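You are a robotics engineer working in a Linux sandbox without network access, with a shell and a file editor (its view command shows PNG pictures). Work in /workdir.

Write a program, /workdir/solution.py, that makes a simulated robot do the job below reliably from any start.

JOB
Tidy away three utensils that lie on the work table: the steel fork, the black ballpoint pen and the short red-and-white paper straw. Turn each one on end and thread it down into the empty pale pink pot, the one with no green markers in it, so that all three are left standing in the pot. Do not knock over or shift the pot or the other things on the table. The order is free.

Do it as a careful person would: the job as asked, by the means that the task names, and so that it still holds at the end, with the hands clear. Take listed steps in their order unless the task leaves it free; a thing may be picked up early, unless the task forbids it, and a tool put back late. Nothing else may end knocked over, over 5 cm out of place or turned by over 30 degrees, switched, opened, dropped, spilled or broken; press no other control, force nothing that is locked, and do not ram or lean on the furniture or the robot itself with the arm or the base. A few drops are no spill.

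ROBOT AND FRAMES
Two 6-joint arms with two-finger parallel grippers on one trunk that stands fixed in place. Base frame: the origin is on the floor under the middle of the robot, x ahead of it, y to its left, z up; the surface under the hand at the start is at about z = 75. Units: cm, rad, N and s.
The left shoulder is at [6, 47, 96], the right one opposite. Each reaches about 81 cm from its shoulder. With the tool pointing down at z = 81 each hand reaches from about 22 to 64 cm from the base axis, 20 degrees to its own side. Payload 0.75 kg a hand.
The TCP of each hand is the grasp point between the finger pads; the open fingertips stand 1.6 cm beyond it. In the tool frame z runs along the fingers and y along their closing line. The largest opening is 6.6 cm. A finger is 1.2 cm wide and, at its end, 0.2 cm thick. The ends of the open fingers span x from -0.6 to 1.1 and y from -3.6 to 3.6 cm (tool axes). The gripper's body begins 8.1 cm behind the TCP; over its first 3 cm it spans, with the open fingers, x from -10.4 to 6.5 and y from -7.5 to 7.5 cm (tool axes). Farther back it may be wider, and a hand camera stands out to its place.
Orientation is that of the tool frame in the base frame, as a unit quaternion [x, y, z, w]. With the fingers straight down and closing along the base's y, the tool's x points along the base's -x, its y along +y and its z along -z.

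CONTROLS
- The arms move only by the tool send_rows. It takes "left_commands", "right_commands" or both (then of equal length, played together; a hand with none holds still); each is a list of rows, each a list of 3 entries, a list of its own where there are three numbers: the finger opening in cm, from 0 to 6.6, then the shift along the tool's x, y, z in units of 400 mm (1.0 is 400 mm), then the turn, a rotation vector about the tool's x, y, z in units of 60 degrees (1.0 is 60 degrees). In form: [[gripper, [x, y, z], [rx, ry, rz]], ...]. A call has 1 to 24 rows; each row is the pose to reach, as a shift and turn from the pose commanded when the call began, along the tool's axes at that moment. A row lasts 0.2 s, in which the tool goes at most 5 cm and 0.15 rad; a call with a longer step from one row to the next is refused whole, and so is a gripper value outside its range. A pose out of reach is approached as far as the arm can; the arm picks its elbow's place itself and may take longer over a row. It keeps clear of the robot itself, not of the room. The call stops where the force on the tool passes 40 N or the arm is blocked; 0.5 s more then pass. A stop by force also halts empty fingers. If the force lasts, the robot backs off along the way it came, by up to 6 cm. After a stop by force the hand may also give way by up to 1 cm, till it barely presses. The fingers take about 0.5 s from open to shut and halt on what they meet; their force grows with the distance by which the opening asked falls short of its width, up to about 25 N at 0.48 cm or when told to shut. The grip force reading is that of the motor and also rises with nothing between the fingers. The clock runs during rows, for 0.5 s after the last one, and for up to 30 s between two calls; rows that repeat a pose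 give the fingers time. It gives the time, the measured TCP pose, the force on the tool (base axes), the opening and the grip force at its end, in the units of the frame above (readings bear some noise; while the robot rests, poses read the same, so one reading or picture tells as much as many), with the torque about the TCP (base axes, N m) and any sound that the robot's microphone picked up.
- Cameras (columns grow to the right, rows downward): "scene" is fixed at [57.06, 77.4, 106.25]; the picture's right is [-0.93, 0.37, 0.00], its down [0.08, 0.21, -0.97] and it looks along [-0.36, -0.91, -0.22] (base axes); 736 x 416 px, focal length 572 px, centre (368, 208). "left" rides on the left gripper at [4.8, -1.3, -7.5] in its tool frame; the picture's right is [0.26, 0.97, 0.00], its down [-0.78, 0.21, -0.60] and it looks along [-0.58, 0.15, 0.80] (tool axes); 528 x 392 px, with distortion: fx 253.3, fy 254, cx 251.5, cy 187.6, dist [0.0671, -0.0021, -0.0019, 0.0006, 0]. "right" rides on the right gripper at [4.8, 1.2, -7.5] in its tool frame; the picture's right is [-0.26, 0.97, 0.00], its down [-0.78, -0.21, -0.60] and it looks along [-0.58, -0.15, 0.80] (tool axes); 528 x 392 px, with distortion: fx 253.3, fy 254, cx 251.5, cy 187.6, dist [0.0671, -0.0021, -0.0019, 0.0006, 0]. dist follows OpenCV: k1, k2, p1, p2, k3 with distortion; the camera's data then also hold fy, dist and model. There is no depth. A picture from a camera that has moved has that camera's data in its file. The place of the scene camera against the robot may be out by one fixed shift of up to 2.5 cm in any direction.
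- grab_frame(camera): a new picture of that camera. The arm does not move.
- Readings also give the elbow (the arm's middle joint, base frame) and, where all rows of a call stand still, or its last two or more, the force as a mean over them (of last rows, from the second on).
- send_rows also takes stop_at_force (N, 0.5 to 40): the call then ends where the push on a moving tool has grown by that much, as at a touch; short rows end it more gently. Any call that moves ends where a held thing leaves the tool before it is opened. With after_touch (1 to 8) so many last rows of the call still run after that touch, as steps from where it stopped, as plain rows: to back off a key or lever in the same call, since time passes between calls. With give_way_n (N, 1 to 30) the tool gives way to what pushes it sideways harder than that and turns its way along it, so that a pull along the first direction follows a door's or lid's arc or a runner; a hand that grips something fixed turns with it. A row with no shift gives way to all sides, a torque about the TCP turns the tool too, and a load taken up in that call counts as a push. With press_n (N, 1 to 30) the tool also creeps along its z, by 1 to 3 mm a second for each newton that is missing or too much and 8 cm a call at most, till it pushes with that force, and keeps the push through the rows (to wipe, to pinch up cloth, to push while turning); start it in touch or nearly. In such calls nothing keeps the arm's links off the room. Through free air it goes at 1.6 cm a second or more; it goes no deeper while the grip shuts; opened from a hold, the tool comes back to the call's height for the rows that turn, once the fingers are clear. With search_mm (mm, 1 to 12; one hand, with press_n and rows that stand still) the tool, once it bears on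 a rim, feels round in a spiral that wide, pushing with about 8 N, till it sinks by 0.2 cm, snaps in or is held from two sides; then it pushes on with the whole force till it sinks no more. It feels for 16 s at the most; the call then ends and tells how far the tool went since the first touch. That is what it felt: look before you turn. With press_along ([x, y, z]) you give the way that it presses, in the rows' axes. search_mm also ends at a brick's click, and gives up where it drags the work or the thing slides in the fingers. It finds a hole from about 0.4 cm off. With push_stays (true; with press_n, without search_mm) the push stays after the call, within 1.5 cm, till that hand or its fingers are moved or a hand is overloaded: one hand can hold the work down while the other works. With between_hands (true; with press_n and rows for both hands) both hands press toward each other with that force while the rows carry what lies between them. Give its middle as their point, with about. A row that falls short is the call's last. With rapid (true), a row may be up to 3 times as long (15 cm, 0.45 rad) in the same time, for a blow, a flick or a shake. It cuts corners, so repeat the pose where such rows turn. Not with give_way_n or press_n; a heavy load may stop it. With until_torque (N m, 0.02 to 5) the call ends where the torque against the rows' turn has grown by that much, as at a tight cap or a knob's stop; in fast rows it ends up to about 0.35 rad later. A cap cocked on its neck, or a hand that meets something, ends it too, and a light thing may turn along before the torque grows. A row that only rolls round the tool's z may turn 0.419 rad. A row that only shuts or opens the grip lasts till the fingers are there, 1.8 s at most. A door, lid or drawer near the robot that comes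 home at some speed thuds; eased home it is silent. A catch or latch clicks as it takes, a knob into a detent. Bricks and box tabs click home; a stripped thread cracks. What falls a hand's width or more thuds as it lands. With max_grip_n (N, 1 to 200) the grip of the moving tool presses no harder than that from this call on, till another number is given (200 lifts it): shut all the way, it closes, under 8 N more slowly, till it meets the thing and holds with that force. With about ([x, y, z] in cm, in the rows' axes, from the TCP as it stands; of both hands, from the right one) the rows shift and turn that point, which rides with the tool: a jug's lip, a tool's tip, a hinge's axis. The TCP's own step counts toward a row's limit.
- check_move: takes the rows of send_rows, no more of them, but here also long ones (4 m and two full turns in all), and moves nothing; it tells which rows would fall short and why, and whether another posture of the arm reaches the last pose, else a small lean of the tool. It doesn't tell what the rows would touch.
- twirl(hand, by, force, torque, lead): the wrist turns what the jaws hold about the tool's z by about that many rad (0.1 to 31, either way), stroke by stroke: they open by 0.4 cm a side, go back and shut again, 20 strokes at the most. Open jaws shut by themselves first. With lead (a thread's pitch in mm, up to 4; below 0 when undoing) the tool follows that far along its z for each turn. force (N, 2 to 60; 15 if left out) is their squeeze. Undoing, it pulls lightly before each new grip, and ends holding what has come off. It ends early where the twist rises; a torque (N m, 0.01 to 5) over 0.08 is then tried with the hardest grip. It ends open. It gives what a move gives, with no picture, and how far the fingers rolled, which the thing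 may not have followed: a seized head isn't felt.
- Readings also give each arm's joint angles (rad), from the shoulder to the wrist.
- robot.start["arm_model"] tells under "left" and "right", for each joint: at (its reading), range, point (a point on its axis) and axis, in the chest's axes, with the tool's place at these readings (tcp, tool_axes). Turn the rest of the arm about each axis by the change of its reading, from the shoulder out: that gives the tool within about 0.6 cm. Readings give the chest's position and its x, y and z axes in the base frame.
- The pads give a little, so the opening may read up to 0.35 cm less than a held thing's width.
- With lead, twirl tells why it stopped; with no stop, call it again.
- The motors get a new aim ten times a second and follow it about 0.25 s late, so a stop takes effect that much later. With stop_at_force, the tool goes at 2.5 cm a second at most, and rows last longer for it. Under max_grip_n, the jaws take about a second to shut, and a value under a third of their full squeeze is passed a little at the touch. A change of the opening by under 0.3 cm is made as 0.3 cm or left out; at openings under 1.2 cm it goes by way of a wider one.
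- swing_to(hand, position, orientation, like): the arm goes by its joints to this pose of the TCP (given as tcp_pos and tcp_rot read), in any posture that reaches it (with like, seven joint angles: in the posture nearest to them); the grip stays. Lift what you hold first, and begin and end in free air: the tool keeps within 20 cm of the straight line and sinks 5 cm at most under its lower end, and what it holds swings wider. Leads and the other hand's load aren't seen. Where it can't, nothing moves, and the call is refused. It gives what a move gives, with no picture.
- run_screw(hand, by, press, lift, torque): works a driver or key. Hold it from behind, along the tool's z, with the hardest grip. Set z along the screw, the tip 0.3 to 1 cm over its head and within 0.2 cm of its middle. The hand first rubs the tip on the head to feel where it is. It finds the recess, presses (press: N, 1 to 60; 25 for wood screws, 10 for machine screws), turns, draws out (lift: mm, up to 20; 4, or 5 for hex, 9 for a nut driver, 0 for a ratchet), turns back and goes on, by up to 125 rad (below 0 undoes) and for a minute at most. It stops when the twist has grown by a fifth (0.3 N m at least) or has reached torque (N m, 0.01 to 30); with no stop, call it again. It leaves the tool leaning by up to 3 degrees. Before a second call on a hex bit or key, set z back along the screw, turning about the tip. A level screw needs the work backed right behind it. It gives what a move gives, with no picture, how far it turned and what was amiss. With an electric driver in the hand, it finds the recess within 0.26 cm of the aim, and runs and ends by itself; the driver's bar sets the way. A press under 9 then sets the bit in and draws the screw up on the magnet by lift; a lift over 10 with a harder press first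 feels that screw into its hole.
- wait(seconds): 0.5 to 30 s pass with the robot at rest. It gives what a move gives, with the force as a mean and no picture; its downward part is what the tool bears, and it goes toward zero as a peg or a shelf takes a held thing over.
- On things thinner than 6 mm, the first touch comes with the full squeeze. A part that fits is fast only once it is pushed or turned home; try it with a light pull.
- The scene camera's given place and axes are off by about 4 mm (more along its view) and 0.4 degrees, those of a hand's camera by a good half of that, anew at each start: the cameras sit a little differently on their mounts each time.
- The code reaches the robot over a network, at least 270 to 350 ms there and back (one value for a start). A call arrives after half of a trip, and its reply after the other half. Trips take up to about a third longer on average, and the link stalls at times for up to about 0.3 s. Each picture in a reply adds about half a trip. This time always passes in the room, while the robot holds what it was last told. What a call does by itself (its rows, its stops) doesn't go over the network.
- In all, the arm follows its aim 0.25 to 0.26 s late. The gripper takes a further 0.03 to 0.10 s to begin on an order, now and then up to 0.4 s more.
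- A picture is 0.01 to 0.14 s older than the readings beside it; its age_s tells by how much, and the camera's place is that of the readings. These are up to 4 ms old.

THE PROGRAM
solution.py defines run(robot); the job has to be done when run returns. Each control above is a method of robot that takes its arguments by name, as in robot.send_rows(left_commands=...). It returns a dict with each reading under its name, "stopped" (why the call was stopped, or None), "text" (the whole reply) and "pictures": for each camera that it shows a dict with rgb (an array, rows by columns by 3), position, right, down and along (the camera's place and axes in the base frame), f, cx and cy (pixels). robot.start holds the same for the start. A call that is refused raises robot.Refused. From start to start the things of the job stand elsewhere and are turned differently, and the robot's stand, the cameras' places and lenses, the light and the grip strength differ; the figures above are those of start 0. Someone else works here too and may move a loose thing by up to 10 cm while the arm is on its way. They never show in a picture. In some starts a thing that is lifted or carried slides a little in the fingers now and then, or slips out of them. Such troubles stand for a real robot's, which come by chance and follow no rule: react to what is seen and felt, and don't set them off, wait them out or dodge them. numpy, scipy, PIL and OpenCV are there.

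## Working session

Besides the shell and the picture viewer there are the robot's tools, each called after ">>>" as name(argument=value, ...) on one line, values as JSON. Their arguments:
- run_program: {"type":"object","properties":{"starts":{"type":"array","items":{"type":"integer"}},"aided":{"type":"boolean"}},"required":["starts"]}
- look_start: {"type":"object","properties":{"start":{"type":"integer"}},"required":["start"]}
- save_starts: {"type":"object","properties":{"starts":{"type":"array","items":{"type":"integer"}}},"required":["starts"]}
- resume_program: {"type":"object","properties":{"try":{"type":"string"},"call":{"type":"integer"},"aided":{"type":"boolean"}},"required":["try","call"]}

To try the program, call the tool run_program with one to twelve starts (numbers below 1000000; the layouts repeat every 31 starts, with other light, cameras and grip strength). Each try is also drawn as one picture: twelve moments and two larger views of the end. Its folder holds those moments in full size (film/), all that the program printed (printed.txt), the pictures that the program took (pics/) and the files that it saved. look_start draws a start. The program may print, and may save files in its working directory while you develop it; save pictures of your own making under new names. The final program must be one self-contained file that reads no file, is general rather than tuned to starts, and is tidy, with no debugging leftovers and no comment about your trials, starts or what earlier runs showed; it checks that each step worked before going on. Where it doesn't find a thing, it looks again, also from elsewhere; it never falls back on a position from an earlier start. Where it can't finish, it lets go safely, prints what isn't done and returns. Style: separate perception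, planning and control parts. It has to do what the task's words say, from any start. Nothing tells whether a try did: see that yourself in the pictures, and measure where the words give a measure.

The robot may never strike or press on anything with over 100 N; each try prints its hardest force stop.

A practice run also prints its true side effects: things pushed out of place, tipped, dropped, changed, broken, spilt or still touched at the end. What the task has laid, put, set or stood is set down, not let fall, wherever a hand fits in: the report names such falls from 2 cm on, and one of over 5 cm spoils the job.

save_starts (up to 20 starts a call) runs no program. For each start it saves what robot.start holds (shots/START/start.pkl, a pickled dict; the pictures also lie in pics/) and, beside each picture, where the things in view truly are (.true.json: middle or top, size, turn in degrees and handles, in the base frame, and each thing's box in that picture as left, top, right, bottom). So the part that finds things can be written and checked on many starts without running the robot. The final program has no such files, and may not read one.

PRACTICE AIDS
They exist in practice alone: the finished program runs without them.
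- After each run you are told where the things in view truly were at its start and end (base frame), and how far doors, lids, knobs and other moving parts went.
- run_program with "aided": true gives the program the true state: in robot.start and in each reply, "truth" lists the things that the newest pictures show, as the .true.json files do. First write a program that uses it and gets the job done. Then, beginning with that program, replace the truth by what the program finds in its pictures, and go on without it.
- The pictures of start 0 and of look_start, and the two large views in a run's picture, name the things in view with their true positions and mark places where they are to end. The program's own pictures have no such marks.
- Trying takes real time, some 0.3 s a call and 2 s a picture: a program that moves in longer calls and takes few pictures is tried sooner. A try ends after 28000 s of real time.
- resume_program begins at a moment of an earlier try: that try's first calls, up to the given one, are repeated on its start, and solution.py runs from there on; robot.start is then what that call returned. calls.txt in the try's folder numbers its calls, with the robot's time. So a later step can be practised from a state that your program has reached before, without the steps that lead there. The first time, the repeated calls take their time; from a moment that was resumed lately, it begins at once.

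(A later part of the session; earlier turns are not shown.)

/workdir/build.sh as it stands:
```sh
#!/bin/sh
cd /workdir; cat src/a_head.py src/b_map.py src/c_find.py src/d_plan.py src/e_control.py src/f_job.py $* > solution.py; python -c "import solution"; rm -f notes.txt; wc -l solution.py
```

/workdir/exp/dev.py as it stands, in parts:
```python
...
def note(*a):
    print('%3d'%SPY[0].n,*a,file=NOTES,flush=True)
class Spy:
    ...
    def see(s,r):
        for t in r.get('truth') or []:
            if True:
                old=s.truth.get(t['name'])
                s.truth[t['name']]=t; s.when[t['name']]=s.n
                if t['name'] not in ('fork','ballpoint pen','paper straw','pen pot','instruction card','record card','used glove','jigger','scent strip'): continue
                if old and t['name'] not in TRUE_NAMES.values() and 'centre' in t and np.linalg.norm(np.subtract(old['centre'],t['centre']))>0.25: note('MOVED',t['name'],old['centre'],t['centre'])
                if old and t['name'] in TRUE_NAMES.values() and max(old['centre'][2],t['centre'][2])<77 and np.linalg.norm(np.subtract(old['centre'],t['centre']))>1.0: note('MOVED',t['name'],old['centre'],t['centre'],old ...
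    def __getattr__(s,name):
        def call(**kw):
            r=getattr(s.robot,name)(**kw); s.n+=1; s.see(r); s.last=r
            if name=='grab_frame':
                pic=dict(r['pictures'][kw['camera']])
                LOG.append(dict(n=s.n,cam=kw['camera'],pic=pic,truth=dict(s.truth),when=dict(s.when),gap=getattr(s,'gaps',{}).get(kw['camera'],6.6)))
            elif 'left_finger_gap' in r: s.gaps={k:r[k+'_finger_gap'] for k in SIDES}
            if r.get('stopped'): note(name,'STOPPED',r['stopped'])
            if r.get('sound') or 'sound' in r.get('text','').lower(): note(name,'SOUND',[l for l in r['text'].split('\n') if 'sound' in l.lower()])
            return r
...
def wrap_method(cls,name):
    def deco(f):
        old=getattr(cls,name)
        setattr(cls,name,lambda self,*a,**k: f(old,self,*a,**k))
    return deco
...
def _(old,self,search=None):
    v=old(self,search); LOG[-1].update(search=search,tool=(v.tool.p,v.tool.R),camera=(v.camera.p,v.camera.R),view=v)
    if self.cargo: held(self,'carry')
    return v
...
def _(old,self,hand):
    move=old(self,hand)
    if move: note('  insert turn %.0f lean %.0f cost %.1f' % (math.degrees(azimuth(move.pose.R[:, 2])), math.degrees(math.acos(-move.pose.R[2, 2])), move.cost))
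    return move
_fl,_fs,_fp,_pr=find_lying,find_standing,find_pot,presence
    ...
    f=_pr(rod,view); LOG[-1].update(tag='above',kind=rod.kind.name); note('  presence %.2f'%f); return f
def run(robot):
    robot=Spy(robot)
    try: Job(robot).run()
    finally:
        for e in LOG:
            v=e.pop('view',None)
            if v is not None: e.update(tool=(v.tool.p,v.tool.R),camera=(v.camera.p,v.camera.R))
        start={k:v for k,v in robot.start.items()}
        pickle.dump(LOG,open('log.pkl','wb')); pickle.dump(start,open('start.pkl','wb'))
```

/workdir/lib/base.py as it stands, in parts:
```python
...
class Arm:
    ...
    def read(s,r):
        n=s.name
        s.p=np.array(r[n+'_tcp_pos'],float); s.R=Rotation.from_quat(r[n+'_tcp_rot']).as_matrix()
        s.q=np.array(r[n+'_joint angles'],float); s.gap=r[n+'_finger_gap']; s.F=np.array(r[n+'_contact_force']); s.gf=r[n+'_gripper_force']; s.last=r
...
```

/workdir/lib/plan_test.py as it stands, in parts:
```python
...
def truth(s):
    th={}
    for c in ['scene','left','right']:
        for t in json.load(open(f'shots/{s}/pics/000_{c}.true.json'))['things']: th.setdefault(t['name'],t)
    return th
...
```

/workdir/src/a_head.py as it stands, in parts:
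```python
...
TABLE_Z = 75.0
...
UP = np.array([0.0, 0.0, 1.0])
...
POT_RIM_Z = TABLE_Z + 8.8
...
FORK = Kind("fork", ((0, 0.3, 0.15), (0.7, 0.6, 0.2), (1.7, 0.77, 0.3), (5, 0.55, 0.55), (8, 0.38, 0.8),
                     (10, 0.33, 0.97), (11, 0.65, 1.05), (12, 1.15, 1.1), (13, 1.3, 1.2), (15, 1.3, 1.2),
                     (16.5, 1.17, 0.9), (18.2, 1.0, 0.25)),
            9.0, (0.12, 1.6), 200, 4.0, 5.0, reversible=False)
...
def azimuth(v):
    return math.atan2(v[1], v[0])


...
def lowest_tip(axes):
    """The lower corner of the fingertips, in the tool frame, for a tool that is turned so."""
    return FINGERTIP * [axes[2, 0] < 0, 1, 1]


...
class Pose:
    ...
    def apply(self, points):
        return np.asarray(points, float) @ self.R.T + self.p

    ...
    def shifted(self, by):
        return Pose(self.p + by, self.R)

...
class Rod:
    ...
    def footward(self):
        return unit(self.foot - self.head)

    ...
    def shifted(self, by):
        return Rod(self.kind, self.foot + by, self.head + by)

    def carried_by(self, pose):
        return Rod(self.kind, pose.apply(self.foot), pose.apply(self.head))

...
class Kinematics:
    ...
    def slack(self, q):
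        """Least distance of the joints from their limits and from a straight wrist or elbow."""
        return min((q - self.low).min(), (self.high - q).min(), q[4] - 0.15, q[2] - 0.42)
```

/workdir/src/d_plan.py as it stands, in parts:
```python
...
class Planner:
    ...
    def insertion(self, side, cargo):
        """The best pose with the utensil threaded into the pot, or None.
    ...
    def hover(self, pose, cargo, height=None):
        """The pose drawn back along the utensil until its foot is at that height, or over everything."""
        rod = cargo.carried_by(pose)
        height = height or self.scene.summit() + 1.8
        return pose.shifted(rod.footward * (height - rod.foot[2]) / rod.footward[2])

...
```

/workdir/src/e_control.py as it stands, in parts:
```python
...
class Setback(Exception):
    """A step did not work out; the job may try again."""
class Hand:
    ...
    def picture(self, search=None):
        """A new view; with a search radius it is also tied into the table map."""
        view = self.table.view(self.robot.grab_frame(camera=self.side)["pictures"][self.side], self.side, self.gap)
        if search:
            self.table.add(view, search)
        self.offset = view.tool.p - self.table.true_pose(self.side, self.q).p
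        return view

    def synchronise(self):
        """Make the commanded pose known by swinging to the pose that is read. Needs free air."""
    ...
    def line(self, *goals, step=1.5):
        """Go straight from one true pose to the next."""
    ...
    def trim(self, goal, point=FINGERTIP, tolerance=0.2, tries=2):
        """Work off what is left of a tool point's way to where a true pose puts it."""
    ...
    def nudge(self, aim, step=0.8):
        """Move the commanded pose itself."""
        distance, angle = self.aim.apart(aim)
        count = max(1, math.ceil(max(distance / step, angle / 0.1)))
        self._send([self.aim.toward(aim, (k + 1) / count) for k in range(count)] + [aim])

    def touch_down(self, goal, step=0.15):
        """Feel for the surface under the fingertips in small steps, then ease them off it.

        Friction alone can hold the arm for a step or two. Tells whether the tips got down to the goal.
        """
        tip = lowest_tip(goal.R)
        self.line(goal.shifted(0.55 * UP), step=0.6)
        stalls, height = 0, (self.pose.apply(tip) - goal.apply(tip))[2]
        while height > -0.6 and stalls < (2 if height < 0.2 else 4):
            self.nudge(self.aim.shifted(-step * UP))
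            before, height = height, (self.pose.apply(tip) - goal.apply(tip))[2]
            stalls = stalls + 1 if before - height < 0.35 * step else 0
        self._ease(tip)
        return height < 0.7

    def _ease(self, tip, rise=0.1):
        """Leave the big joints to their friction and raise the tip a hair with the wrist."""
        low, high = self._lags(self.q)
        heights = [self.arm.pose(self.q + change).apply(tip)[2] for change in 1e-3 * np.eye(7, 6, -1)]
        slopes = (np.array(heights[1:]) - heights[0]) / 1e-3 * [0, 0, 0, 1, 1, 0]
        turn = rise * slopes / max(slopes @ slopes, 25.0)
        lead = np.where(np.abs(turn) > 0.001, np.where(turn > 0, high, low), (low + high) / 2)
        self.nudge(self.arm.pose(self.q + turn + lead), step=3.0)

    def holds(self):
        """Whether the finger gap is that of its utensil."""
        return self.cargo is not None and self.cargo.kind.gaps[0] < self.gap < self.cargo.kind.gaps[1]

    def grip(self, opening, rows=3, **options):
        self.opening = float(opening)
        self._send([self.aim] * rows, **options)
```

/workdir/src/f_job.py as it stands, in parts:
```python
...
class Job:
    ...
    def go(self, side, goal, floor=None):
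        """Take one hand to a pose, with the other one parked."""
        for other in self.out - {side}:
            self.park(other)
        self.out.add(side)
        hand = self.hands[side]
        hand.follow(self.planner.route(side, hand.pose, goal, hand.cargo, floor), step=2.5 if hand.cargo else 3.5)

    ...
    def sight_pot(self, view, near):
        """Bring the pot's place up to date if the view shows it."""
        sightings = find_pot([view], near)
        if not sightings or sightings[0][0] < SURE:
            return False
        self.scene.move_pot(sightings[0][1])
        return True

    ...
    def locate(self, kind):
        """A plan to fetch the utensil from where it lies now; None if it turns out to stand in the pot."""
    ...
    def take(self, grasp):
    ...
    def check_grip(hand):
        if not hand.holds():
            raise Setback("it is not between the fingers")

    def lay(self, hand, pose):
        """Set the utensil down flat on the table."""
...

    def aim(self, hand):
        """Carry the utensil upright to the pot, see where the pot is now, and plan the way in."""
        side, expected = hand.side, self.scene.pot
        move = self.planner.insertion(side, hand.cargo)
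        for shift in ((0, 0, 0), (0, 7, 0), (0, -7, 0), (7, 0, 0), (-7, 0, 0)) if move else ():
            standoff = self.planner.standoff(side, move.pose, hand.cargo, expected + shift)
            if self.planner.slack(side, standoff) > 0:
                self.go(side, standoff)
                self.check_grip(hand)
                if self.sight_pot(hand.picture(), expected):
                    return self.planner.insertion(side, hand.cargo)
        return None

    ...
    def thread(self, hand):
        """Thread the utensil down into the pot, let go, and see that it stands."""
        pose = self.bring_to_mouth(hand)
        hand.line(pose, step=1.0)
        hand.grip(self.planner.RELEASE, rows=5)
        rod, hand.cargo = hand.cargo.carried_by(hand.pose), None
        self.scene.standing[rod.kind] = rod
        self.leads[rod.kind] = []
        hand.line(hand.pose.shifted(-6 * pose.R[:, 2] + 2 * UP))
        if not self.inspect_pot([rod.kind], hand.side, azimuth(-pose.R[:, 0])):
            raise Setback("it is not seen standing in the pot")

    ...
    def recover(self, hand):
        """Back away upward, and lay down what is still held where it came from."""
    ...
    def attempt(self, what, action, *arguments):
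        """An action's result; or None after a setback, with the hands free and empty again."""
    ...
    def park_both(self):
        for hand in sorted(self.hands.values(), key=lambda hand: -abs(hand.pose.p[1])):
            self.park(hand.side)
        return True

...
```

```bash
cd /workdir && for s in 70 71 63; do echo == $s; grep -v "scent strip" runs/011_start$s/notes.txt | grep -B9 -A7 STOPPED | cut -c1-150 | head -42; done; sed -n 1,12p runs/010_start35/calls.txt | cut -c1-250
```

```text
== 70
 93 lay [55.61  3.28 76.9 ]
109   touch [-0.29  0.05 -0.03 -0.25  0.01 -0.09 -0.16  0.    0.01 -0.01] ease [0.21 0.16 0.4 ] miss [0.44 0.5  0.46]
110    carry gap 0.67 true-pred(tool) [ 0.13 -0.98 -0.16] tilt 1 pred -1 foot z 75.6 pred 76.1
117   lying straw [1.03 1.03 0.48] [58.02  5.64] [58.9, 5.1, 75.6]
117 grasp straw right lean 35 cost 7.7
125   presence 0.90
135   touch [-0.05 -0.36 -0.02 -0.32  0.02 -0.25  0.01 -0.04] ease [0.22 0.16 0.36] miss [0.42 0.31 0.18]
136   closed 0.6
138    carry gap 0.6 true-pred(tool) [-0.09 -1.03  0.41] tilt 0 pred -1 foot z 77.8 pred 78.6
139 send_rows STOPPED stopped in row 24 (right hand): the held thing left the tool; the commanded pose is now the measured one
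144   lying straw [0.95 0.95] [35.04 11.74] [36.8, 10.4, 75.8]
144 grasp straw right lean 40 cost 4.5
147   presence 1.00
159   touch [-0.12 -0.2   0.05 -0.17 -0.08 -0.27 -0.01 -0.08  0.   -0.01] ease [0.14 0.1  0.02] miss [ 0.4   0.23 -0.26]
160 MOVED paper straw [36.8, 10.4, 75.8] [37.9, 11.2, 75.8] 133.0 108.0
160   closed 0.69
162    carry gap 0.63 true-pred(tool) [ 1.28 -0.63 -1.22] tilt 46 pred -1 foot z 77.7 pred 78.6
== 71
669   insert turn 15 lean 40 cost 0.6
671    carry gap 0.72 true-pred(tool) [-0.68  0.06 -0.19] tilt 73 pred 80 foot z 84.4 pred 84.7
671   pot [0.46 0.38 0.38] [40.95 11.63] [28.7, 3.3, 79.4]
680   lying fork [0.75 0.51 0.46] [31.74 11.44] [31.2, 11.3, 75.3]
682   lying fork [0.96 0.6  0.42] [31.96 11.54] [31.2, 11.3, 75.3]
682 grasp fork left lean 25 cost 6.4
685   presence 0.93
696   touch [-0.1  -0.17 -0.06 -0.16 -0.13  0.   -0.   -0.   -0.  ] ease [-0.2  -0.12  0.09] miss [ 0.24 -0.49 -0.01]
697 MOVED fork [31.2, 11.3, 75.3] [30.4, 10.5, 75.3] -149.0 -147.0
697 send_rows STOPPED stopped in row 6 (left hand): the held thing left the tool; the commanded pose is now the measured one
701   lying fork [0.94 0.59 0.47] [31.19 10.83] [30.4, 10.5, 75.3]
701 grasp fork left lean 35 cost 6.1
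704   presence 0.79
712   touch [-0.12 -0.13 -0.22 -0.14  0.    0.  ] ease [-0.07  0.01  0.03] miss [ 0.27 -0.14 -0.08]
713   closed 0.58
715    carry gap 0.58 true-pred(tool) [-0.98 -0.45  1.37] tilt 175 pred 5 foot z 76.9 pred 78.2
717    carry gap 0.58 true-pred(tool) [-0.88 -0.01  0.55] tilt 117 pred 65 foot z 84.9 pred 86.0
--
724   pot [0.38] [39.98  1.38] [28.7, 3.3, 79.4]
727    carry gap 0.58 true-pred(tool) [-0.81 -0.06  0.55] tilt 119 pred 65 foot z 85.2 pred 86.1
727   pot [1.   0.43 0.4 ] [29.48  3.32] [28.7, 3.3, 79.4]
727   insert turn -0 lean 40 cost 0.4
729    carry gap 0.58 true-pred(tool) [-0.71  0.01  0.56] tilt 105 pred 80 foot z 83.7 pred 84.6
729   pot [0.37] [39.99  1.38] [28.7, 3.3, 79.4]
732    carry gap 0.58 true-pred(tool) [-0.81 -0.05  0.54] tilt 120 pred 65 foot z 85.2 pred 86.1
732   pot [1.   0.42 0.4 ] [29.48  3.33] [28.7, 3.3, 79.4]
732   insert turn -0 lean 40 cost 0.4
733 send_rows STOPPED stopped in row 9 (left hand): the held thing left the tool; the commanded pose is now the measured one
739   lying fork [0.47 0.39 0.39] [35.88  5.99] [33.9, 9.1, 81.2]
741   lying fork [0.65 0.63 0.58] [34.25  7.5 ] [33.9, 9.1, 81.2]
== 63
655    carry gap 0.78 true-pred(tool) [-0.02  0.21  0.51] tilt 76 pred 80 foot z 84.4 pred 84.8
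655   pot [0.41] [38.96 20.89] [34.0, 10.4, 79.4]
658 lay [44.44 -3.32 76.91]
666   lying fork [0.96 0.69 0.51] [44.8  -5.38] [45.2, -5.5, 75.7]
666 grasp fork right lean 35 cost 0.9
670   presence 0.97
682   touch [-0.1  -0.3  -0.13  0.02 -0.16 -0.25 -0.17 -0.03 -0.02  0.01] ease [0.16 0.09 0.14] miss [ 0.34  0.58 -0.13]
683   closed 0.83
685    carry gap 0.83 true-pred(tool) [-0.19  0.04  0.34] tilt 0 pred 4 foot z 77.9 pred 78.3
688 send_rows STOPPED stopped in row 10 (right hand): the held thing left the tool; the commanded pose is now the measured one
695   lying fork [0.37] [38.62 17.27] [29.5, 29.1, 75.7]
698   lying fork [0.39 0.37] [24.4   6.67] [29.5, 29.1, 75.7]
703   lying fork [0.56 0.41 0.4 ] [32.11 20.79] [29.5, 29.1, 75.7]
707   pot [1.] [33.79 10.33] [34.0, 10.4, 79.4]
707   standing fork 0.28 [31.18 11.75 84.17] ([29.5, 29.1, 75.7], -71.0, 0, [75.0, 76.5])
709   pot [1.] [33.74 10.32] [34.0, 10.4, 79.4]
709   standing fork 0.18 [31.61 12.24 83.83] ([29.5, 29.1, 75.7], -71.0, 0, [75.0, 76.5])
1 0.9 s swing_to
2 3.8 s send_rows
3 4.9 s swing_to
4 9.6 s send_rows
5 11.5 s send_rows
6 11.9 s grab_frame
7 14.7 s send_rows
8 15.1 s grab_frame
9 17.9 s send_rows
10 18.2 s grab_frame
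11 20.5 s send_rows
12 20.9 s grab_frame
```

```bash
cd /workdir && grep -v "scent strip" runs/011_start63/notes.txt | awk '$1>=615 && $1<=688' | grep -v " pot \|insert" | cut -c1-150; echo; grep -v "scent strip" runs/011_start71/notes.txt | awk '$1>=650 && $1<=680' | grep -v " pot \|insert"| cut -c1-150; sed -n 655,690p runs/011_start63/calls.txt | paste - - - - ; for s in 65 70 72 73; do echo == $s; grep -v "scent strip" runs/011_start$s/notes.txt | awk '/grasp/{k=$3} k=="fork" && /carry/ && /tilt/{printf "%s:g%s t%s/%s  ", $1,$4,$(NF-7),$(NF-5)} /grasp fork/{print ""; printf "%s | ",$0}'; echo; done | cut -c1-260
```

```text
616   presence 0.79
627   touch [-0.3  -0.04 -0.17 -0.3  -0.01 -0.15 -0.17  0.    0.01] ease [0.09 0.15 0.07] miss [ 0.24  0.56 -0.19]
628 MOVED record card [54.8, 1.4, 75.1] [54.7, 1.9, 75.1]
628   closed 0.78
630    carry gap 0.78 true-pred(tool) [-0.59  0.09  0.41] tilt 0 pred 4 foot z 77.7 pred 77.9
634    carry gap 0.78 true-pred(tool) [0.02 0.33 0.36] tilt 56 pred 59 foot z 85.6 pred 86.0
636    carry gap 0.78 true-pred(tool) [-0.    0.26  0.38] tilt 76 pred 80 foot z 84.5 pred 84.8
639    carry gap 0.78 true-pred(tool) [0.02 0.34 0.33] tilt 56 pred 60 foot z 85.8 pred 86.2
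643    carry gap 0.78 true-pred(tool) [-0.01  0.31  0.4 ] tilt 76 pred 80 foot z 84.3 pred 84.6
646    carry gap 0.78 true-pred(tool) [-0.01  0.27  0.33] tilt 56 pred 60 foot z 85.8 pred 86.3
648    carry gap 0.78 true-pred(tool) [0.  0.3 0.5] tilt 76 pred 80 foot z 84.5 pred 84.9
651    carry gap 0.78 true-pred(tool) [0.06 0.33 0.34] tilt 56 pred 60 foot z 85.9 pred 86.3
655    carry gap 0.78 true-pred(tool) [-0.02  0.21  0.51] tilt 76 pred 80 foot z 84.4 pred 84.8
658 lay [44.44 -3.32 76.91]
666   lying fork [0.96 0.69 0.51] [44.8  -5.38] [45.2, -5.5, 75.7]
666 grasp fork right lean 35 cost 0.9
670   presence 0.97
682   touch [-0.1  -0.3  -0.13  0.02 -0.16 -0.25 -0.17 -0.03 -0.02  0.01] ease [0.16 0.09 0.14] miss [ 0.34  0.58 -0.13]
683   closed 0.83
685    carry gap 0.83 true-pred(tool) [-0.19  0.04  0.34] tilt 0 pred 4 foot z 77.9 pred 78.3
688 send_rows STOPPED stopped in row 10 (right hand): the held thing left the tool; the commanded pose is now the measured one

652   presence 0.81
662   touch [-0.16 -0.2  -0.07 -0.19 -0.01  0.01 -0.01  0.02] ease [ 0.07 -0.12 -0.01] miss [-0.   -0.09 -0.17]
663 MOVED record card [54.8, -3.6, 75.1] [54.8, -3.3, 75.1]
663   closed 0.75
665    carry gap 0.75 true-pred(tool) [ 0.4  -0.05 -0.22] tilt 0 pred 4 foot z 78.0 pred 78.2
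669    carry gap 0.72 true-pred(tool) [-0.75  0.12 -0.02] tilt 58 pred 65 foot z 85.9 pred 86.2
671    carry gap 0.72 true-pred(tool) [-0.68  0.06 -0.19] tilt 73 pred 80 foot z 84.4 pred 84.7
680   lying fork [0.75 0.51 0.46] [31.74 11.44] [31.2, 11.3, 75.3]
655 1550.4 s grab_frame	656 1552.0 s send_rows	657 1553.5 s send_rows	658 1554.8 s swing_to
659 1560.7 s send_rows	660 1566.5 s send_rows	661 1569.9 s send_rows	662 1572.2 s send_rows
663 1575.2 s send_rows	664 1576.5 s swing_to	665 1580.4 s send_rows	666 1580.9 s grab_frame
667 1585.1 s send_rows	668 1586.7 s send_rows	669 1588.1 s send_rows	670 1588.6 s grab_frame
671 1590.9 s send_rows	672 1592.3 s send_rows	673 1593.7 s send_rows	674 1595.1 s send_rows
675 1596.5 s send_rows	676 1597.9 s send_rows	677 1599.3 s send_rows	678 1600.8 s send_rows
679 1602.2 s send_rows	680 1603.6 s send_rows	681 1605.0 s send_rows	682 1606.4 s send_rows
683 1609.0 s send_rows	684 1611.2 s send_rows	685 1611.8 s grab_frame	686 1617.9 s send_rows
687 1623.7 s send_rows	688 1626.8 s send_rows	689 1628.7 s send_rows	690 1630.0 s send_rows
== 65

379 grasp fork right lean 10 cost 19.6 | 392:g1.12 t1/4  
== 70

630 grasp fork right lean 35 cost 1.6 | 645:g0.74 t4/4  
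== 72

614 grasp fork right lean -10 cost 12.5 | 630:g0.86 t1/5  641:g0.86 t1/6  
645 grasp fork right lean 35 cost 0.9 | 
654 grasp fork right lean 35 cost 0.8 | 669:g0.78 t1/5  673:g0.78 t59/64  675:g0.78 t75/80  678:g0.78 t59/65  680:g0.78 t75/80  683:g0.78 t60/65  685:g0.78 t75/80  688:g0.78 t59/65  690:g0.78 t75/80  706:g0.78 t2/4  
710 grasp fork right lean 35 cost 0.8 | 728:g0.74 t0/5  732:g0.74 t60/65  734:g0.74 t75/80  737:g0.74 t60/65  739:g0.74 t75/80  742:g0.74 t60/65  745:g0.74 t75/80  748:g0.74 t60/65  750:g0.74 t75/80  769:g0.74 t0/4  
773 grasp fork right lean 35 cost 0.8 | 787:g0.74 t1/5  791:g0.74 t60/64  793:g0.74 t75/80  796:g0.74 t60/64  798:g0.74 t75/80  801:g0.74 t60/65  804:g0.74 t75/80  807:g0.74 t60/65  809:g0.74 t75/80  826:g0.74 t3/5  
1314 grasp fork right lean 35 cost 0.8 | 1326:g0.72 t1/5  1330:g0.72 t59/65  1332:g0.72 t75/80  1335:g0.72 t59/64  1338:g0.72 t75/80  1341:g0.72 t59/64  1343:g0.72 t75/80  1346:g0.72 t59/65  1348:g0.72 t74/80  1365:g0.72 t0/4  
1369 grasp fork right lean 35 cost 0.8 | 1386:g0.72 t1/5  1390:g0.72 t59/64  1392:g0.72 t75/80  1395:g0.72 t60/64  1397:g0.72 t75/80  1400:g0.72 t60/65  1402:g0.72 t75/80  1405:g0.72 t60/65  1407:g0.72 t75/80  1423:g0.72 t1/5  
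1427 grasp fork right lean 35 cost 0.8 | 1441:g0.74 t0/4  1445:g0.74 t60/64  1448:g0.74 t76/80  1451:g0.74 t60/64  1453:g0.74 t76/80  1456:g0.74 t60/64  1458:g0.74 t75/80  1461:g0.74 t60/64  1463:g0.74 t75/80  1479:g0.74 t1/5  
1483 grasp fork right lean 35 cost 0.8 | 1500:g0.76 t1/5  1504:g0.76 t60/65  1506:g0.76 t75/80  1509:g0.74 t60/65  1512:g0.74 t75/80  1515:g0.74 t59/64  1517:g0.74 t75/80  1520:g0.74 t60/64  1523:g0.74 t75/80  1541:g0.74 t1/5  
1545 grasp fork right lean 35 cost 0.8 | 1561:g0.7 t0/5  1565:g0.7 t60/64  1567:g0.7 t75/80  1570:g0.7 t60/64  1572:g0.7 t75/80  1575:g0.7 t60/65  1578:g0.7 t75/80  1581:g0.7 t60/65  1583:g0.7 t75/80  1596:g0.7 t2/4  
== 73

636 grasp fork right lean 35 cost 1.0 | 651:g0.76 t0/5  655:g0.76 t60/65  657:g0.76 t76/80  660:g0.76 t60/65  664:g0.76 t74/80  667:g0.76 t59/65  669:g0.76 t74/80  672:g0.76 t59/64  674:g0.76 t74/80  
687 grasp fork right lean 35 cost 0.9 | 704:g0.8 t1/4  
712 grasp fork right lean 30 cost 1.4 | 
```

```bash
cd /workdir && cat runs/011_start71/printed.txt | uniq -c; cat runs/011_start73/printed.txt | uniq -c; ls runs/011_start63/pics | grep png | wc -l; ls runs/011_start63/pics | grep png | sed -n '1,8p;130,140p'; ls runs/011_start71/pics | tail -3; grep -v "scent strip" runs/011_start73/notes.txt | awk '$1>=674' | cut -c1-150
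```

```text
      5 straw: no way into the pot was found
      5 pen: no way into the pot was found
      1 fork: it is not between the fingers
      1 fork: the left arm was stopped: stopped in row 6 (left hand): the held thing left the tool; the commanded pose is now the measured one
      1 fork: the left arm was stopped: stopped in row 9 (left hand): the held thing left the tool; the commanded pose is now the measured one
      5 straw: no way into the pot was found
      5 pen: no way into the pot was found
      1 fork: no way into the pot was found
      1 backing off: it is not between the fingers
      1 fork: the right arm was stopped: stopped in row 12 (right hand): the held thing left the tool; the commanded pose is now the measured one
      1 fork: it is not between the fingers
278
000_left.png
000_right.png
000_scene.png
007_left.png
010_left.png
012_left.png
015_left.png
017_left.png
276_left.png
280_left.png
282_left.png
285_left.png
288_left.png
291_left.png
294_left.png
298_left.png
300_left.png
322_left.png
327_left.png
802_left.png
804_left.json
804_left.png
674    carry gap 0.76 true-pred(tool) [0.06 0.28 0.08] tilt 74 pred 80 foot z 84.6 pred 84.7
674   pot [0.39 0.38] [38.65 19.18] [34.4, 9.5, 79.4]
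677 lay [49.77 -3.04 76.9 ]
687   lying fork [0.91 0.7  0.42] [50.06 -5.16] [50.3, -5.8, 75.7]
687 grasp fork right lean 35 cost 0.9
690   presence 0.94
701   touch [-0.01 -0.24 -0.27 -0.07  0.02 -0.15 -0.12 -0.09  0.  ] ease [0.16 0.16 0.08] miss [ 0.43  0.33 -0.26]
702   closed 0.8
704    carry gap 0.8 true-pred(tool) [-0.02 -0.5   0.12] tilt 1 pred 4 foot z 78.0 pred 78.3
705 send_rows STOPPED stopped in row 12 (right hand): the held thing left the tool; the commanded pose is now the measured one
710   lying fork [0.66 0.36 0.36] [ 49.08 -10.09] [50.0, -10.6, 75.3]
712   lying fork [0.85 0.46] [ 49.86 -10.12] [50.0, -10.6, 75.3]
712 grasp fork right lean 30 cost 1.4
715   presence 0.90
723   touch [-0.28 -0.17 -0.14 -0.13 -0.1   0.  ] ease [0.21 0.19 0.12] miss [ 0.15  0.12 -0.1 ]
724   closed 0.0
```

```bash
cd /workdir && mkdir -p keep && for d in runs/011_*; do cp $d/notes.txt keep/notes_$(basename $d).txt; done; rm -f runs/011_*/log.pkl; rm -rf runs/011_*/pics; python - <<'E'
p='src/e_control.py'; s=open(p).read()
old=s[s.index("    def touch_down"):s.index("    def _ease")]
new='''    def touch_down(self, goal):
        """Set the fingertips on the surface without pressing; tells whether they got down to the goal."""
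        tip = lowest_tip(goal.R)
        self._feel(goal, tip)
        surface = self.read_pose.apply(tip)[2]
        self._ease(tip)
        if self.read_pose.apply(tip)[2] > surface + 0.22:
            self.nudge(self._feel(goal, tip))
        return (self.pose.apply(tip) - goal.apply(tip))[2] < 0.8

    def _feel(self, goal, tip, step=0.15):
        """Go down in small steps until the tip stays put for longer than friction alone explains.

        Gives the command that brought it there.
        """
        self.line(goal.shifted(0.6 * UP), step=0.6)
        arrival, stalls = self.aim, 0
        while stalls < 3 and (self.pose.apply(tip) - goal.apply(tip))[2] > -0.8:
            before = self.read_pose.apply(tip)[2]
            self.nudge(self.aim.shifted(-step * UP))
            sank = before - self.read_pose.apply(tip)[2] > 0.35 * step
            arrival, stalls = (self.aim, 0) if sank else (arrival, stalls + 1)
        return arrival

'''
s=s.replace(old,new); open(p,'w').write(s)
p='src/f_job.py'; s=open(p).read()
old=s[s.index("    def aim(self"):s.index("        hand.line(pose, step=1.0)\n        hand.grip(self.planner.RELEASE, rows=5)")]
new='''    def sight_from_standoff(self, hand):
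        """Carry the utensil upright to the pot and look where that is now; tells whether it was seen."""
        side, expected = hand.side, self.scene.pot
        move = self.planner.insertion(side, hand.cargo)
        for shift in ((0, 0, 0), (0, 7, 0), (0, -7, 0), (7, 0, 0), (-7, 0, 0)) if move else ():
            standoff = self.planner.standoff(side, move.pose, hand.cargo, expected + shift)
            if self.planner.slack(side, standoff) > 0:
                self.go(side, standoff)
                self.check_grip(hand)
                if self.sight_pot(hand.picture(), expected):
                    return True
        return False

    def aim(self, hand):
        """The pose that threads the utensil into the pot, planned after a look at it."""
        for _ in range(3):
            expected = self.scene.pot
            if not self.sight_from_standoff(hand):
                break
            move = self.planner.insertion(hand.side, hand.cargo)
            if move and np.linalg.norm(self.scene.pot - expected) < 2:
                return move.pose
        raise Setback("no way into the pot was found")

    def thread(self, hand):
        """Thread the utensil down into the pot, let go, and see that it stands."""
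        pose = self.aim(hand)
        mouth = self.planner.hover(pose, hand.cargo, POT_RIM_Z + 1.0)
        hand.line(self.planner.hover(pose, hand.cargo).shifted(1.0 * UP), mouth)
        hand.trim(mouth, hand.cargo.foot, 0.3)
        self.check_grip(hand)
'''
s=s.replace(old,new); open(p,'w').write(s)

p='exp/dev.py'; s=open(p).read()
s=s.replace(",'jigger','scent strip'): continue",",'jigger'): continue")
s=s.replace("camera=(v.camera.p,v.camera.R),view=v)","camera=(v.camera.p,v.camera.R),view=v if search else None)")
s=s.replace("""    move=old(self,hand)
    if move: note('  insert turn %.0f lean %.0f cost %.1f' % (math.degrees(azimuth(move.pose.R[:, 2])), math.degrees(math.acos(-move.pose.R[2, 2])), move.cost))
    return move""","""    pose=old(self,hand)
    note('  insert turn %.0f lean %.0f' % (math.degrees(azimuth(pose.R[:, 2])), math.degrees(math.acos(-pose.R[2, 2]))))
    return pose""")
s=s.replace("def run(robot):\n    robot=Spy(robot)\n    try: Job(robot).run()","MAIN=[lambda robot: Job(robot).run()]\ndef run(robot):\n    robot=Spy(robot)\n    try: MAIN[0](robot)")
s=s.replace("            if r.get('stopped')","            if s.n>520: raise SystemExit('too long')\n            if r.get('stopped')")
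open(p,'w').write(s)
E
cat > exp/fork.py <<'E'

@wrap_method(Hand,'_read')
def _(old,self,reply):
    old(self,reply)
    s=SPY[0]
    if getattr(self,'cargo',None) and 'fork' in s.truth:
        t=s.truth['fork']; rod=self.cargo.carried_by(self.pose)
        note('     .',self.gap,reply[self.side+'_gripper_force'],'fresh' if s.when['fork']==s.n else 'old',self.pose.R.T@(np.array(t['centre'])-rod.middle),'tilt',t.get('tilt'),'pred %.0f'%math.degrees(math.asin(-rod.footward[2])),'yaw',t.get('yaw'),'z %.1f'%self.pose.p[2])
def check(hand):
    if not hand.holds():
        note('GAP OUT',hand.gap); hand.picture(); raise Setback('gap')
Job.check_grip=staticmethod(check)
def main(robot):
    job=Job(robot)
    for hand in job.hands.values(): hand.synchronise()
    job.park_both()
    def cycle():
        grasp,down=job.locate(FORK); hand=job.hands[grasp.side]
        job.take(grasp)
        for _ in range(2):
            pose=job.aim(hand); hand.line(job.planner.hover(pose,hand.cargo).shifted(1.0*UP))
        job.lay(hand,hand.source)
    for _ in range(3): job.attempt('fork',cycle)
MAIN[0]=main
E
./build.sh exp/dev.py exp/fork.py
```

```text
1703 solution.py
```

>>> run_program(starts=[63,71,73], aided=true)

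```text
start 63: the program ran to its end; ended at 268 s after 126 calls; force stops 0; side effects: fork was dropped, not set down; picture: runs/012_start63/film.png
truly, at the start (base frame, cm): fork middle [45.1, -3.5, 75.8], turned 0.0 degrees; pot top [34.0, 10.4, 75.7], turned 180.0 degrees; ballpoint pen middle [30.9, 38.4, 75.4], turned -63.0 degrees; paper straw middle [58.0, 12.3, 75.6], turned 174.0 degrees; pen pot middle [34.0, 10.4, 79.4], turned 180.0 degrees; record card middle [54.8, 1.4, 75.1], turned -88.0 degrees; used glove middle [54.1, 29.8, 76.4]; scent menu middle [57.0, 29.7, 75.1], turned -88.0 degrees; instruction card middle [58.5, 16.3, 75.2], turned -90.0 degrees; scent menu middle [59.0, 17.0, 75.1], turned -91.0 degrees; metal sheet middle [58.3, 22.4, 75.0], turned -89.0 degrees; jigger middle [67.3, -0.3, 79.3], turned -90.0 degrees; ink pad middle [51.0, 57.5, 75.8], turned -90.0 degrees
truly, at the end (base frame, cm): fork middle [29.4, 17.3, 75.7], turned -121.0 degrees; pot top [34.0, 10.4, 75.7], turned 180.0 degrees; ballpoint pen middle [30.9, 38.4, 75.4], turned -63.0 degrees; paper straw middle [58.0, 12.3, 75.6], turned 174.0 degrees; pen pot middle [34.0, 10.4, 79.4], turned 180.0 degrees; used glove middle [54.1, 29.8, 76.4]; instruction card middle [58.5, 16.3, 75.2], turned -90.0 degrees; metal sheet middle [58.3, 22.4, 75.0], turned -89.0 degrees; scent menu middle [59.0, 17.0, 75.1], turned -91.0 degrees; record card middle [54.8, 1.7, 75.1], turned -88.0 degrees; scent menu middle [57.0, 29.7, 75.1], turned -88.0 degrees; jigger middle [67.3, -0.3, 79.3], turned -90.0 degrees; scent strip middle [72.7, 13.2, 75.0], turned 98.0 degrees; metal sheet middle [57.9, -58.8, 75.1], turned -93.0 degrees; ink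 pad middle [51.0, 57.5, 75.8], turned -90.0 degrees
truly, parts that move: dial turns from 0 (shut) to 355 (open) degrees: 0 at the start, 0 to 0 on the way, 0 at the end; spray button slides from 0 (shut) to 4 (open) mm: -0 at the start, -0 to -0 on the way, -0 at the end
fork: gap
fork: the left arm was stopped: stopped in row 9 (left hand): the held thing left the tool; the commanded pose is now the measured one

start 71: the program crashed; ended at 206 s after 88 calls; force stops 0; side effects: none; picture: runs/012_start71/film.png
truly, at the start (base frame, cm): fork middle [45.1, -8.5, 75.8], turned 0.0 degrees; pot top [28.7, 3.3, 75.7], turned 96.0 degrees; ballpoint pen middle [38.1, 20.0, 75.4], turned -154.0 degrees; paper straw middle [62.3, 12.1, 75.6], turned -46.0 degrees; used glove middle [54.1, 24.8, 76.4]; scent menu middle [57.0, 24.7, 75.1], turned -88.0 degrees; pen pot middle [28.7, 3.3, 79.4], turned 96.0 degrees; metal sheet middle [58.3, 17.4, 75.0], turned -89.0 degrees; scent menu middle [59.0, 12.0, 75.1], turned -91.0 degrees; instruction card middle [58.5, 11.3, 75.2], turned -90.0 degrees; ink pad middle [51.0, 52.5, 75.8], turned -90.0 degrees; mixing glass middle [74.1, 24.6, 83.2], turned -90.0 degrees; record card middle [54.8, -3.6, 75.1], turned -88.0 degrees; scent strip middle [68.2, 9.1, 75.2], turned 95.0 degrees; wick middle [77.0, 12.1, 81.8], turned -90.0 degrees; putty lump middle [74.4, 42.2, 75.9], turned 16.0 degrees
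truly, at the end (base frame, cm): fork middle [45.3, -7.6, 76.1], turned -12.0 degrees; pot top [28.7, 3.3, 75.7], turned 96.0 degrees; ballpoint pen middle [38.1, 20.0, 75.4], turned -154.0 degrees; paper straw middle [62.3, 12.1, 75.6], turned -46.0 degrees; pen pot middle [28.7, 3.3, 79.4], turned 96.0 degrees; rubber stamp middle [44.5, 63.5, 78.9], turned -90.0 degrees; record card middle [54.8, -3.2, 75.1], turned -88.0 degrees; ink pad middle [51.0, 52.5, 75.8], turned -90.0 degrees; dial middle [47.0, 72.5, 79.8], turned to 0.0 degrees (shut 0.0, open 355.0); instruction card middle [58.5, 11.3, 75.2], turned -90.0 degrees; scent menu middle [59.0, 12.0, 75.1], turned -91.0 degrees; kitchen timer middle [47.0, 72.5, 76.7], turned -90.0 degrees; metal sheet middle [58.3, 17.4, 75.0], turned -89.0 degrees; used glove middle [54.1, 24.8, 76.4]; gift card middle [56.0, 64.5, 75.0], turned -86.0 degrees
truly, parts that move: dial turns from 0 (shut) to 355 (open) degrees: 0 at the start, 0 to 0 on the way, 0 at the end; spray button slides from 0 (shut) to 4 (open) mm: -0 at the start, -0 to -0 on the way, -0 at the end
fork: gap
Traceback (most recent call last):
  File "solution.py", line 1673, in run
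    try: MAIN[0](robot)
         ~~~~~~~^^^^^^^
  File "solution.py", line 1702, in main
    for _ in range(3): job.attempt('fork',cycle)
                       ~~~~~~~~~~~^^^^^^^^^^^^^^
  File "solution.py", line 1552, in attempt
    return action(*arguments)
  File "solution.py", line 1697, in cycle
    grasp,down=job.locate(FORK); hand=job.hands[grasp.side]
    ^^^^^^^^^^
TypeError: cannot unpack non-iterable NoneType object

start 73: the program ran to its end; ended at 240 s after 119 calls; force stops 0; side effects: none; picture: runs/012_start73/film.png
truly, at the start (base frame, cm): fork middle [50.1, -3.5, 75.8], turned 0.0 degrees; pot top [34.4, 9.5, 75.7], turned 172.0 degrees; ballpoint pen middle [38.5, 26.3, 75.4], turned 160.0 degrees; paper straw middle [58.8, 17.7, 75.6], turned -84.0 degrees; pen pot middle [34.4, 9.5, 79.4], turned 172.0 degrees; used glove middle [59.1, 29.8, 76.4]; scent menu middle [62.0, 29.7, 75.1], turned -88.0 degrees; metal sheet middle [63.3, 22.4, 75.0], turned -89.0 degrees; record card middle [59.8, 1.4, 75.1], turned -88.0 degrees; ink pad middle [56.0, 57.5, 75.8], turned -90.0 degrees; instruction card middle [63.5, 16.3, 75.2], turned -90.0 degrees; scent menu middle [64.0, 17.0, 75.1], turned -91.0 degrees; rubber stamp middle [49.5, 68.5, 78.9], turned -90.0 degrees; mixing glass middle [79.1, 29.6, 83.2], turned -90.0 degrees; jigger middle [72.3, -0.3, 79.3], turned -90.0 degrees; spray button middle [72.5, -24.4, 85.4], slid to -0.0 (shut 0.0, open 0.4)
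truly, at the end (base frame, cm): fork middle [50.9, -2.9, 75.3], turned 1.0 degrees; pot top [34.4, 9.5, 75.7], turned 172.0 degrees; ballpoint pen middle [38.5, 26.3, 75.4], turned 160.0 degrees; paper straw middle [58.8, 17.7, 75.6], turned -84.0 degrees; record card middle [59.9, 1.5, 75.1], turned -88.0 degrees; pen pot middle [34.4, 9.5, 79.4], turned 172.0 degrees; jigger middle [72.3, -0.3, 79.3], turned -90.0 degrees; instruction card middle [63.5, 16.3, 75.2], turned -90.0 degrees; scent menu middle [64.0, 17.0, 75.1], turned -91.0 degrees; wipe sachet middle [75.9, -8.3, 75.1], turned 172.0 degrees; scent strip middle [73.2, 14.1, 75.2], turned 95.0 degrees; crumpled tissue middle [79.0, -0.3, 76.3]; metal sheet middle [63.3, 22.4, 75.0], turned -89.0 degrees; spray bottle middle [72.5, -24.4, 79.0], turned -50.0 degrees; scent strip middle [77.7, 13.2, 75.0], turned 98.0 degrees; used glove middle [59.1, 29.8, 76.4]
truly, parts that move: spray button slides from 0 (shut) to 4 (open) mm: -0 at the start, -0 to -0 on the way, -0 at the end
fork: gap
fork: gap
fork: the right arm was stopped: stopped in row 3 (right hand): the held thing left the tool; the commanded pose is now the measured one
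```

```bash
cd /workdir; for s in 63 71 73; do echo == $s; grep -v " pot \|insert\|carry" runs/012_start$s/notes.txt | sed -E 's/ +/ /g' | cut -c1-130 | tail -n +4; done
```

```text
== 63
 41 lying fork [0.84 0.56 0.48] [44.44 -3.31] [45.1, -3.5, 75.8]
 41 grasp fork right lean 30 cost 1.3
 44 presence 0.79
 54 touch [-0.07 -0.15 -0.3 -0.14 -0.22 0. 0. -0.01] ease [0.16 0.17 0.15] miss [ 0.01 0.26 -0.14]
 55 MOVED record card [54.8, 1.4, 75.1] [54.8, 1.7, 75.1]
 55 closed 0.75
 56 . 0.75 22.9 fresh [-0.55 0.14 0.36] tilt 0 pred 4 yaw 2.0 z 79.8
 58 . 0.75 22.8 fresh [-0.19 -0.26 0.5 ] tilt 31 pred 21 yaw 71.0 z 93.2
 59 . 0.08 22.9 fresh [0.34 0.14 1. ] tilt 73 pred 54 yaw 160.0 z 96.2
 60 . 0.08 22.9 fresh [0.25 0.28 0.98] tilt 87 pred 59 yaw -143.0 z 94.6
 60 GAP OUT 0.08
 68 lying fork [0.85 0.54 0.4 ] [29.74 17.91] [30.0, 18.0, 75.3]
 71 lying fork [0.93 0.52 0.38] [29.75 18.12] [30.0, 18.0, 75.3]
 71 grasp fork left lean 40 cost 1.7
 74 presence 0.84
 82 touch [-0.15 -0.2 -0.07 -0. -0.02 0. ] ease [-0.01 -0.07 0.05] miss [ 0.31 -0.24 0.2 ]
 83 MOVED fork [30.0, 18.0, 75.3] [29.6, 17.0, 75.3] -124.0 -123.0
 83 closed 0.6
 84 . 0.6 23.1 fresh [-0.09 0.04 1.29] tilt 174 pred 5 yaw -123.0 z 80.3
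 86 send_rows STOPPED stopped in row 9 (left hand): the held thing left the tool; the commanded pose is now the measured one
 86 . 0.0 17.6 fresh [ 6.94 -1.41 11.45] tilt 0 pred 13 yaw -131.0 z 90.0
 91 lying fork [0.96 0.48 0.43] [28.86 17.45] [29.1, 17.4, 75.7]
 91 grasp fork left lean 40 cost 5.1
 94 presence 0.99
102 touch [-0.2 -0.15 -0.15 -0.01 0. 0. ] ease [-0.01 -0.04 0.03] miss [-0.05 -0.06 0.12]
103 closed 0.78
104 . 0.78 23.4 fresh [0.27 0.01 0.33] tilt 0 pred 4 yaw -121.0 z 80.2
106 . 0.78 22.7 fresh [ 0.13 -0.04 0.44] tilt 58 pred 62 yaw -175.0 z 96.0
107 . 0.78 22.4 fresh [ 0.25 -0.02 0.36] tilt 65 pred 69 yaw -178.0 z 95.3
109 . 0.78 22.6 fresh [ 0.29 -0.18 0.42] tilt 75 pred 80 yaw -176.0 z 95.9
110 . 0.78 23.4 fresh [ 0.33 -0.17 0.46] tilt 65 pred 70 yaw -179.0 z 95.1
112 . 0.78 22.7 fresh [ 0.38 -0.19 0.48] tilt 75 pred 80 yaw -176.0 z 95.9
112 lay [28.99 17.7 76.87]
113 . 0.78 22.9 fresh [0.56 0.18 0.17] tilt 0 pred 5 yaw -121.0 z 90.8
114 . 0.78 22.9 fresh [0.55 0.05 0.18] tilt 0 pred 5 yaw -121.0 z 79.8
115 . 0.78 22.9 fresh [0.59 0.18 0.17] tilt 0 pred 5 yaw -121.0 z 80.0
116 . 0.78 22.4 fresh [0.59 0.12 0.12] tilt 0 pred 5 yaw -121.0 z 77.4
117 . 0.78 23.0 fresh [0.57 0.14 0.21] tilt 0 pred 5 yaw -121.0 z 77.4
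118 . 0.78 22.7 fresh [0.53 0.21 0.17] tilt 0 pred 5 yaw -121.0 z 77.1
119 . 0.78 22.9 fresh [0.55 0.14 0.2 ] tilt 0 pred 5 yaw -121.0 z 77.1
120 . 0.78 22.8 fresh [0.63 0.15 0.18] tilt 0 pred 5 yaw -121.0 z 77.1
121 . 0.78 22.4 fresh [0.58 0.09 0.17] tilt 0 pred 5 yaw -121.0 z 77.1
122 . 0.78 23.2 fresh [0.66 0.13 0.14] tilt 0 pred 4 yaw -121.0 z 77.1
123 . 0.78 22.9 fresh [0.57 0.12 0.1 ] tilt 1 pred 4 yaw -121.0 z 77.2
123 touch [-0.08 -0.24 -0.08 -0.01 0.01 -0.01] ease [-0.15 -0.08 0.13] miss [ 0.22 -0.38 0.35]
125 . 3.98 0.0 fresh [ 0.4 -0.02 0.49] tilt 0 pred 4 yaw -121.0 z 77.2
== 71
 41 lying fork [0.88 0.59 0.47] [45.73 -8.24] [45.1, -8.5, 75.8]
 41 grasp fork right lean 35 cost 1.3
 44 presence 0.81
 54 touch [-0.19 -0.07 -0.3 -0.07 -0.09 0. 0. 0. ] ease [0.12 0.03 0.07] miss [-0.01 0.02 -0.13]
 55 MOVED record card [54.8, -3.6, 75.1] [54.8, -3.2, 75.1]
 55 closed 0.77
 56 . 0.77 32.7 fresh [ 0.59 -0.11 -0.27] tilt 5 pred 4 yaw 0.0 z 79.7
 58 . 0.75 33.0 fresh [ 0.19 0.5 -0.22] tilt 37 pred 29 yaw 68.0 z 91.1
 59 . 0.75 32.6 fresh [-0.41 -0.04 -0.15] tilt 61 pred 65 yaw -179.0 z 94.6
 60 . 0.75 32.8 fresh [-0.47 -0.1 -0.08] tilt 61 pred 65 yaw -167.0 z 95.0
 62 . 0.74 33.1 fresh [-0.46 0.15 -0.33] tilt 76 pred 80 yaw -168.0 z 95.7
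 63 . 0.74 33.2 fresh [-0.56 0.18 -0.07] tilt 61 pred 65 yaw -167.0 z 95.0
 65 . 0.74 32.5 fresh [-0.36 0.21 -0.27] tilt 76 pred 80 yaw -168.0 z 95.6
 65 lay [45.61 -8.24 76.9 ]
 66 . 0.74 32.9 fresh [ 0.27 0.47 -0.29] tilt 40 pred 32 yaw 75.0 z 92.3
 67 . 0.06 32.3 fresh [ 0.62 -0.26 0.06] tilt 90 pred 5 yaw -5.0 z 86.6
 68 . 0.06 32.6 fresh [ 0.6 -0.32 0.02] tilt 90 pred 5 yaw -5.0 z 79.9
 69 . 0.06 32.6 fresh [ 0.55 -0.28 0.05] tilt 89 pred 5 yaw -5.0 z 79.7
 70 . 0.06 33.3 fresh [ 0.52 -0.34 0.03] tilt 90 pred 5 yaw -5.0 z 79.6
 70 GAP OUT 0.06
 76 lying fork [0.45 0.43 0.36] [47.24 -6.99] [45.3, -7.6, 76.1]
 78 lying fork [0.45 0.42] [47.08 -6.91] [45.3, -7.6, 76.1]
 80 lying fork [0.46] [46.55 -6.78] [45.3, -7.6, 76.1]
 83 standing fork 0.53 [26.86 5.15 84.49] ([45.3, -7.6, 76.1], -12.0, 80, [74.5, 77.7])
 85 standing fork 0.16 [26.43 2.91 84.1 ] ([45.3, -7.6, 76.1], -12.0, 80, [74.5, 77.7])
 88 standing fork 0.71 [26.8 1.9 84.04] ([45.3, -7.6, 76.1], -12.0, 80, [74.5, 77.7])
== 73
 41 lying fork [0.9 0.52 0.5 ] [49.82 -2.99] [50.1, -3.5, 75.8]
 41 grasp fork right lean 35 cost 1.0
 44 presence 0.80
 60 touch [-0.13 -0.15 -0.32 0.01 -0.3 -0.04 0. 0.01 0.27 -0.09 0.05 0.04 0.02] ease [-0.02 0. 0.01] miss [-0.11 0.11 0.63]
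 61 closed 0.0
 61 GAP OUT 0.0
 67 lying fork [0.9 0.54 0.5 ] [49.81 -2.97] [50.1, -3.5, 75.8]
 67 grasp fork right lean 35 cost 1.0
 70 presence 0.80
 79 touch [-0.29 -0.15 -0.16 -0.17 -0.05 -0.01 -0.01] ease [0.14 0.03 0.1 ] miss [ 0.02 0.05 -0.2 ]
 80 closed 0.76
 81 . 0.76 32.8 fresh [-0.26 -0.67 0.38] tilt 0 pred 4 yaw 1.0 z 79.6
 83 . 0.76 32.0 fresh [ 0.34 -0.47 0.22] tilt 35 pred 22 yaw 64.0 z 93.3
 84 . 0.76 33.4 fresh [0.51 0.18 0.13] tilt 55 pred 59 yaw 163.0 z 95.7
 85 . 0.76 33.6 fresh [0.27 0.4 0.28] tilt 56 pred 65 yaw -136.0 z 94.9
 87 . 0.76 33.4 fresh [0.17 0.44 0.14] tilt 72 pred 80 yaw -136.0 z 95.8
 88 . 0.76 32.6 fresh [0.13 0.32 0.15] tilt 56 pred 65 yaw -136.0 z 94.9
 90 . 0.76 33.2 fresh [0.15 0.55 0.25] tilt 72 pred 80 yaw -138.0 z 95.8
 90 lay [49.69 -2.97 76.9 ]
 91 . 0.08 33.3 fresh [ 0.57 -0.08 0.35] tilt 124 pred 36 yaw 107.0 z 92.5
 92 . 0.08 32.7 fresh [ 0.25 -0.78 0.64] tilt 101 pred 6 yaw 25.0 z 89.6
 93 . 0.08 33.2 fresh [-0.02 -0.71 0.68] tilt 91 pred 5 yaw 4.0 z 79.7
 94 . 0.08 33.2 fresh [-0.09 -0.8 0.65] tilt 91 pred 5 yaw 5.0 z 79.4
 95 . 0.08 33.1 fresh [-0.02 -0.75 0.77] tilt 91 pred 5 yaw 5.0 z 80.1
 95 GAP OUT 0.08
101 lying fork [0.79 0.55 0.44] [49.8 -2.3] [50.5, -2.9, 75.3]
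101 grasp fork right lean 35 cost 1.1
104 presence 0.86
112 touch [ 0.02 -0.23 -0.26 0. -0.04 0. ] ease [0.1 0.18 0.11] miss [-0.03 0.08 -0.24]
113 closed 0.57
114 . 0.57 32.8 fresh [-0.81 -0.64 1.08] tilt 175 pred 5 yaw 0.0 z 79.6
116 send_rows STOPPED stopped in row 3 (right hand): the held thing left the tool; the commanded pose is now the measured one
116 . 0.0 25.9 fresh [ 3.97 -0.52 7.5 ] tilt 175 pred 5 yaw 1.0 z 84.6
```

```bash
cd /workdir && cat > exp/fork.py <<'E'

@wrap_method(Hand,'_read')
def _(old,self,reply):
    old(self,reply)
    s=SPY[0]
    if getattr(self,'cargo',None) and 'fork' in s.truth:
        t=s.truth['fork']; rod=self.cargo.carried_by(self.pose)
        note('     .',self.gap,reply[self.side+'_gripper_force'],self.pose.R.T@(np.array(t['centre'])-rod.middle),'tilt',t.get('tilt'),'pred %.0f'%math.degrees(math.asin(-rod.footward[2])),'toolroll %.0f'%math.degrees(math.asin(self.pose.R[2,1])),'z %.1f'%self.pose.p[2])
def main(robot):
    job=Job(robot)
    for hand in job.hands.values(): hand.synchronise()
    job.park_both()
    for squeeze in (5,8,12,8):
        object.__setattr__(FORK,'squeeze',FORK.squeeze)
        grasp,down=job.locate(FORK); hand=job.hands[grasp.side]
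        old=hand.grip
        def grip(opening,**k):
            if 'max_grip_n' in k: k['max_grip_n']=squeeze
            old(opening,**k)
        hand.grip=grip; note('SQUEEZE',squeeze)
        try: job.take(grasp)
        except Setback as e: note(e); job.recover(hand); del hand.grip; continue
        del hand.grip
        move=job.planner.insertion(hand.side,hand.cargo)
        try:
            for _ in range(3):
                job.go(hand.side,job.planner.standoff(hand.side,move.pose,hand.cargo))
                job.go(hand.side,hand.source.shifted(3*UP),floor=TABLE_Z+6)
            job.lay(hand,hand.source)
        except Setback as e: note(e); return
MAIN[0]=main
E
./build.sh exp/dev.py exp/fork.py
```

```text
1710 solution.py
```

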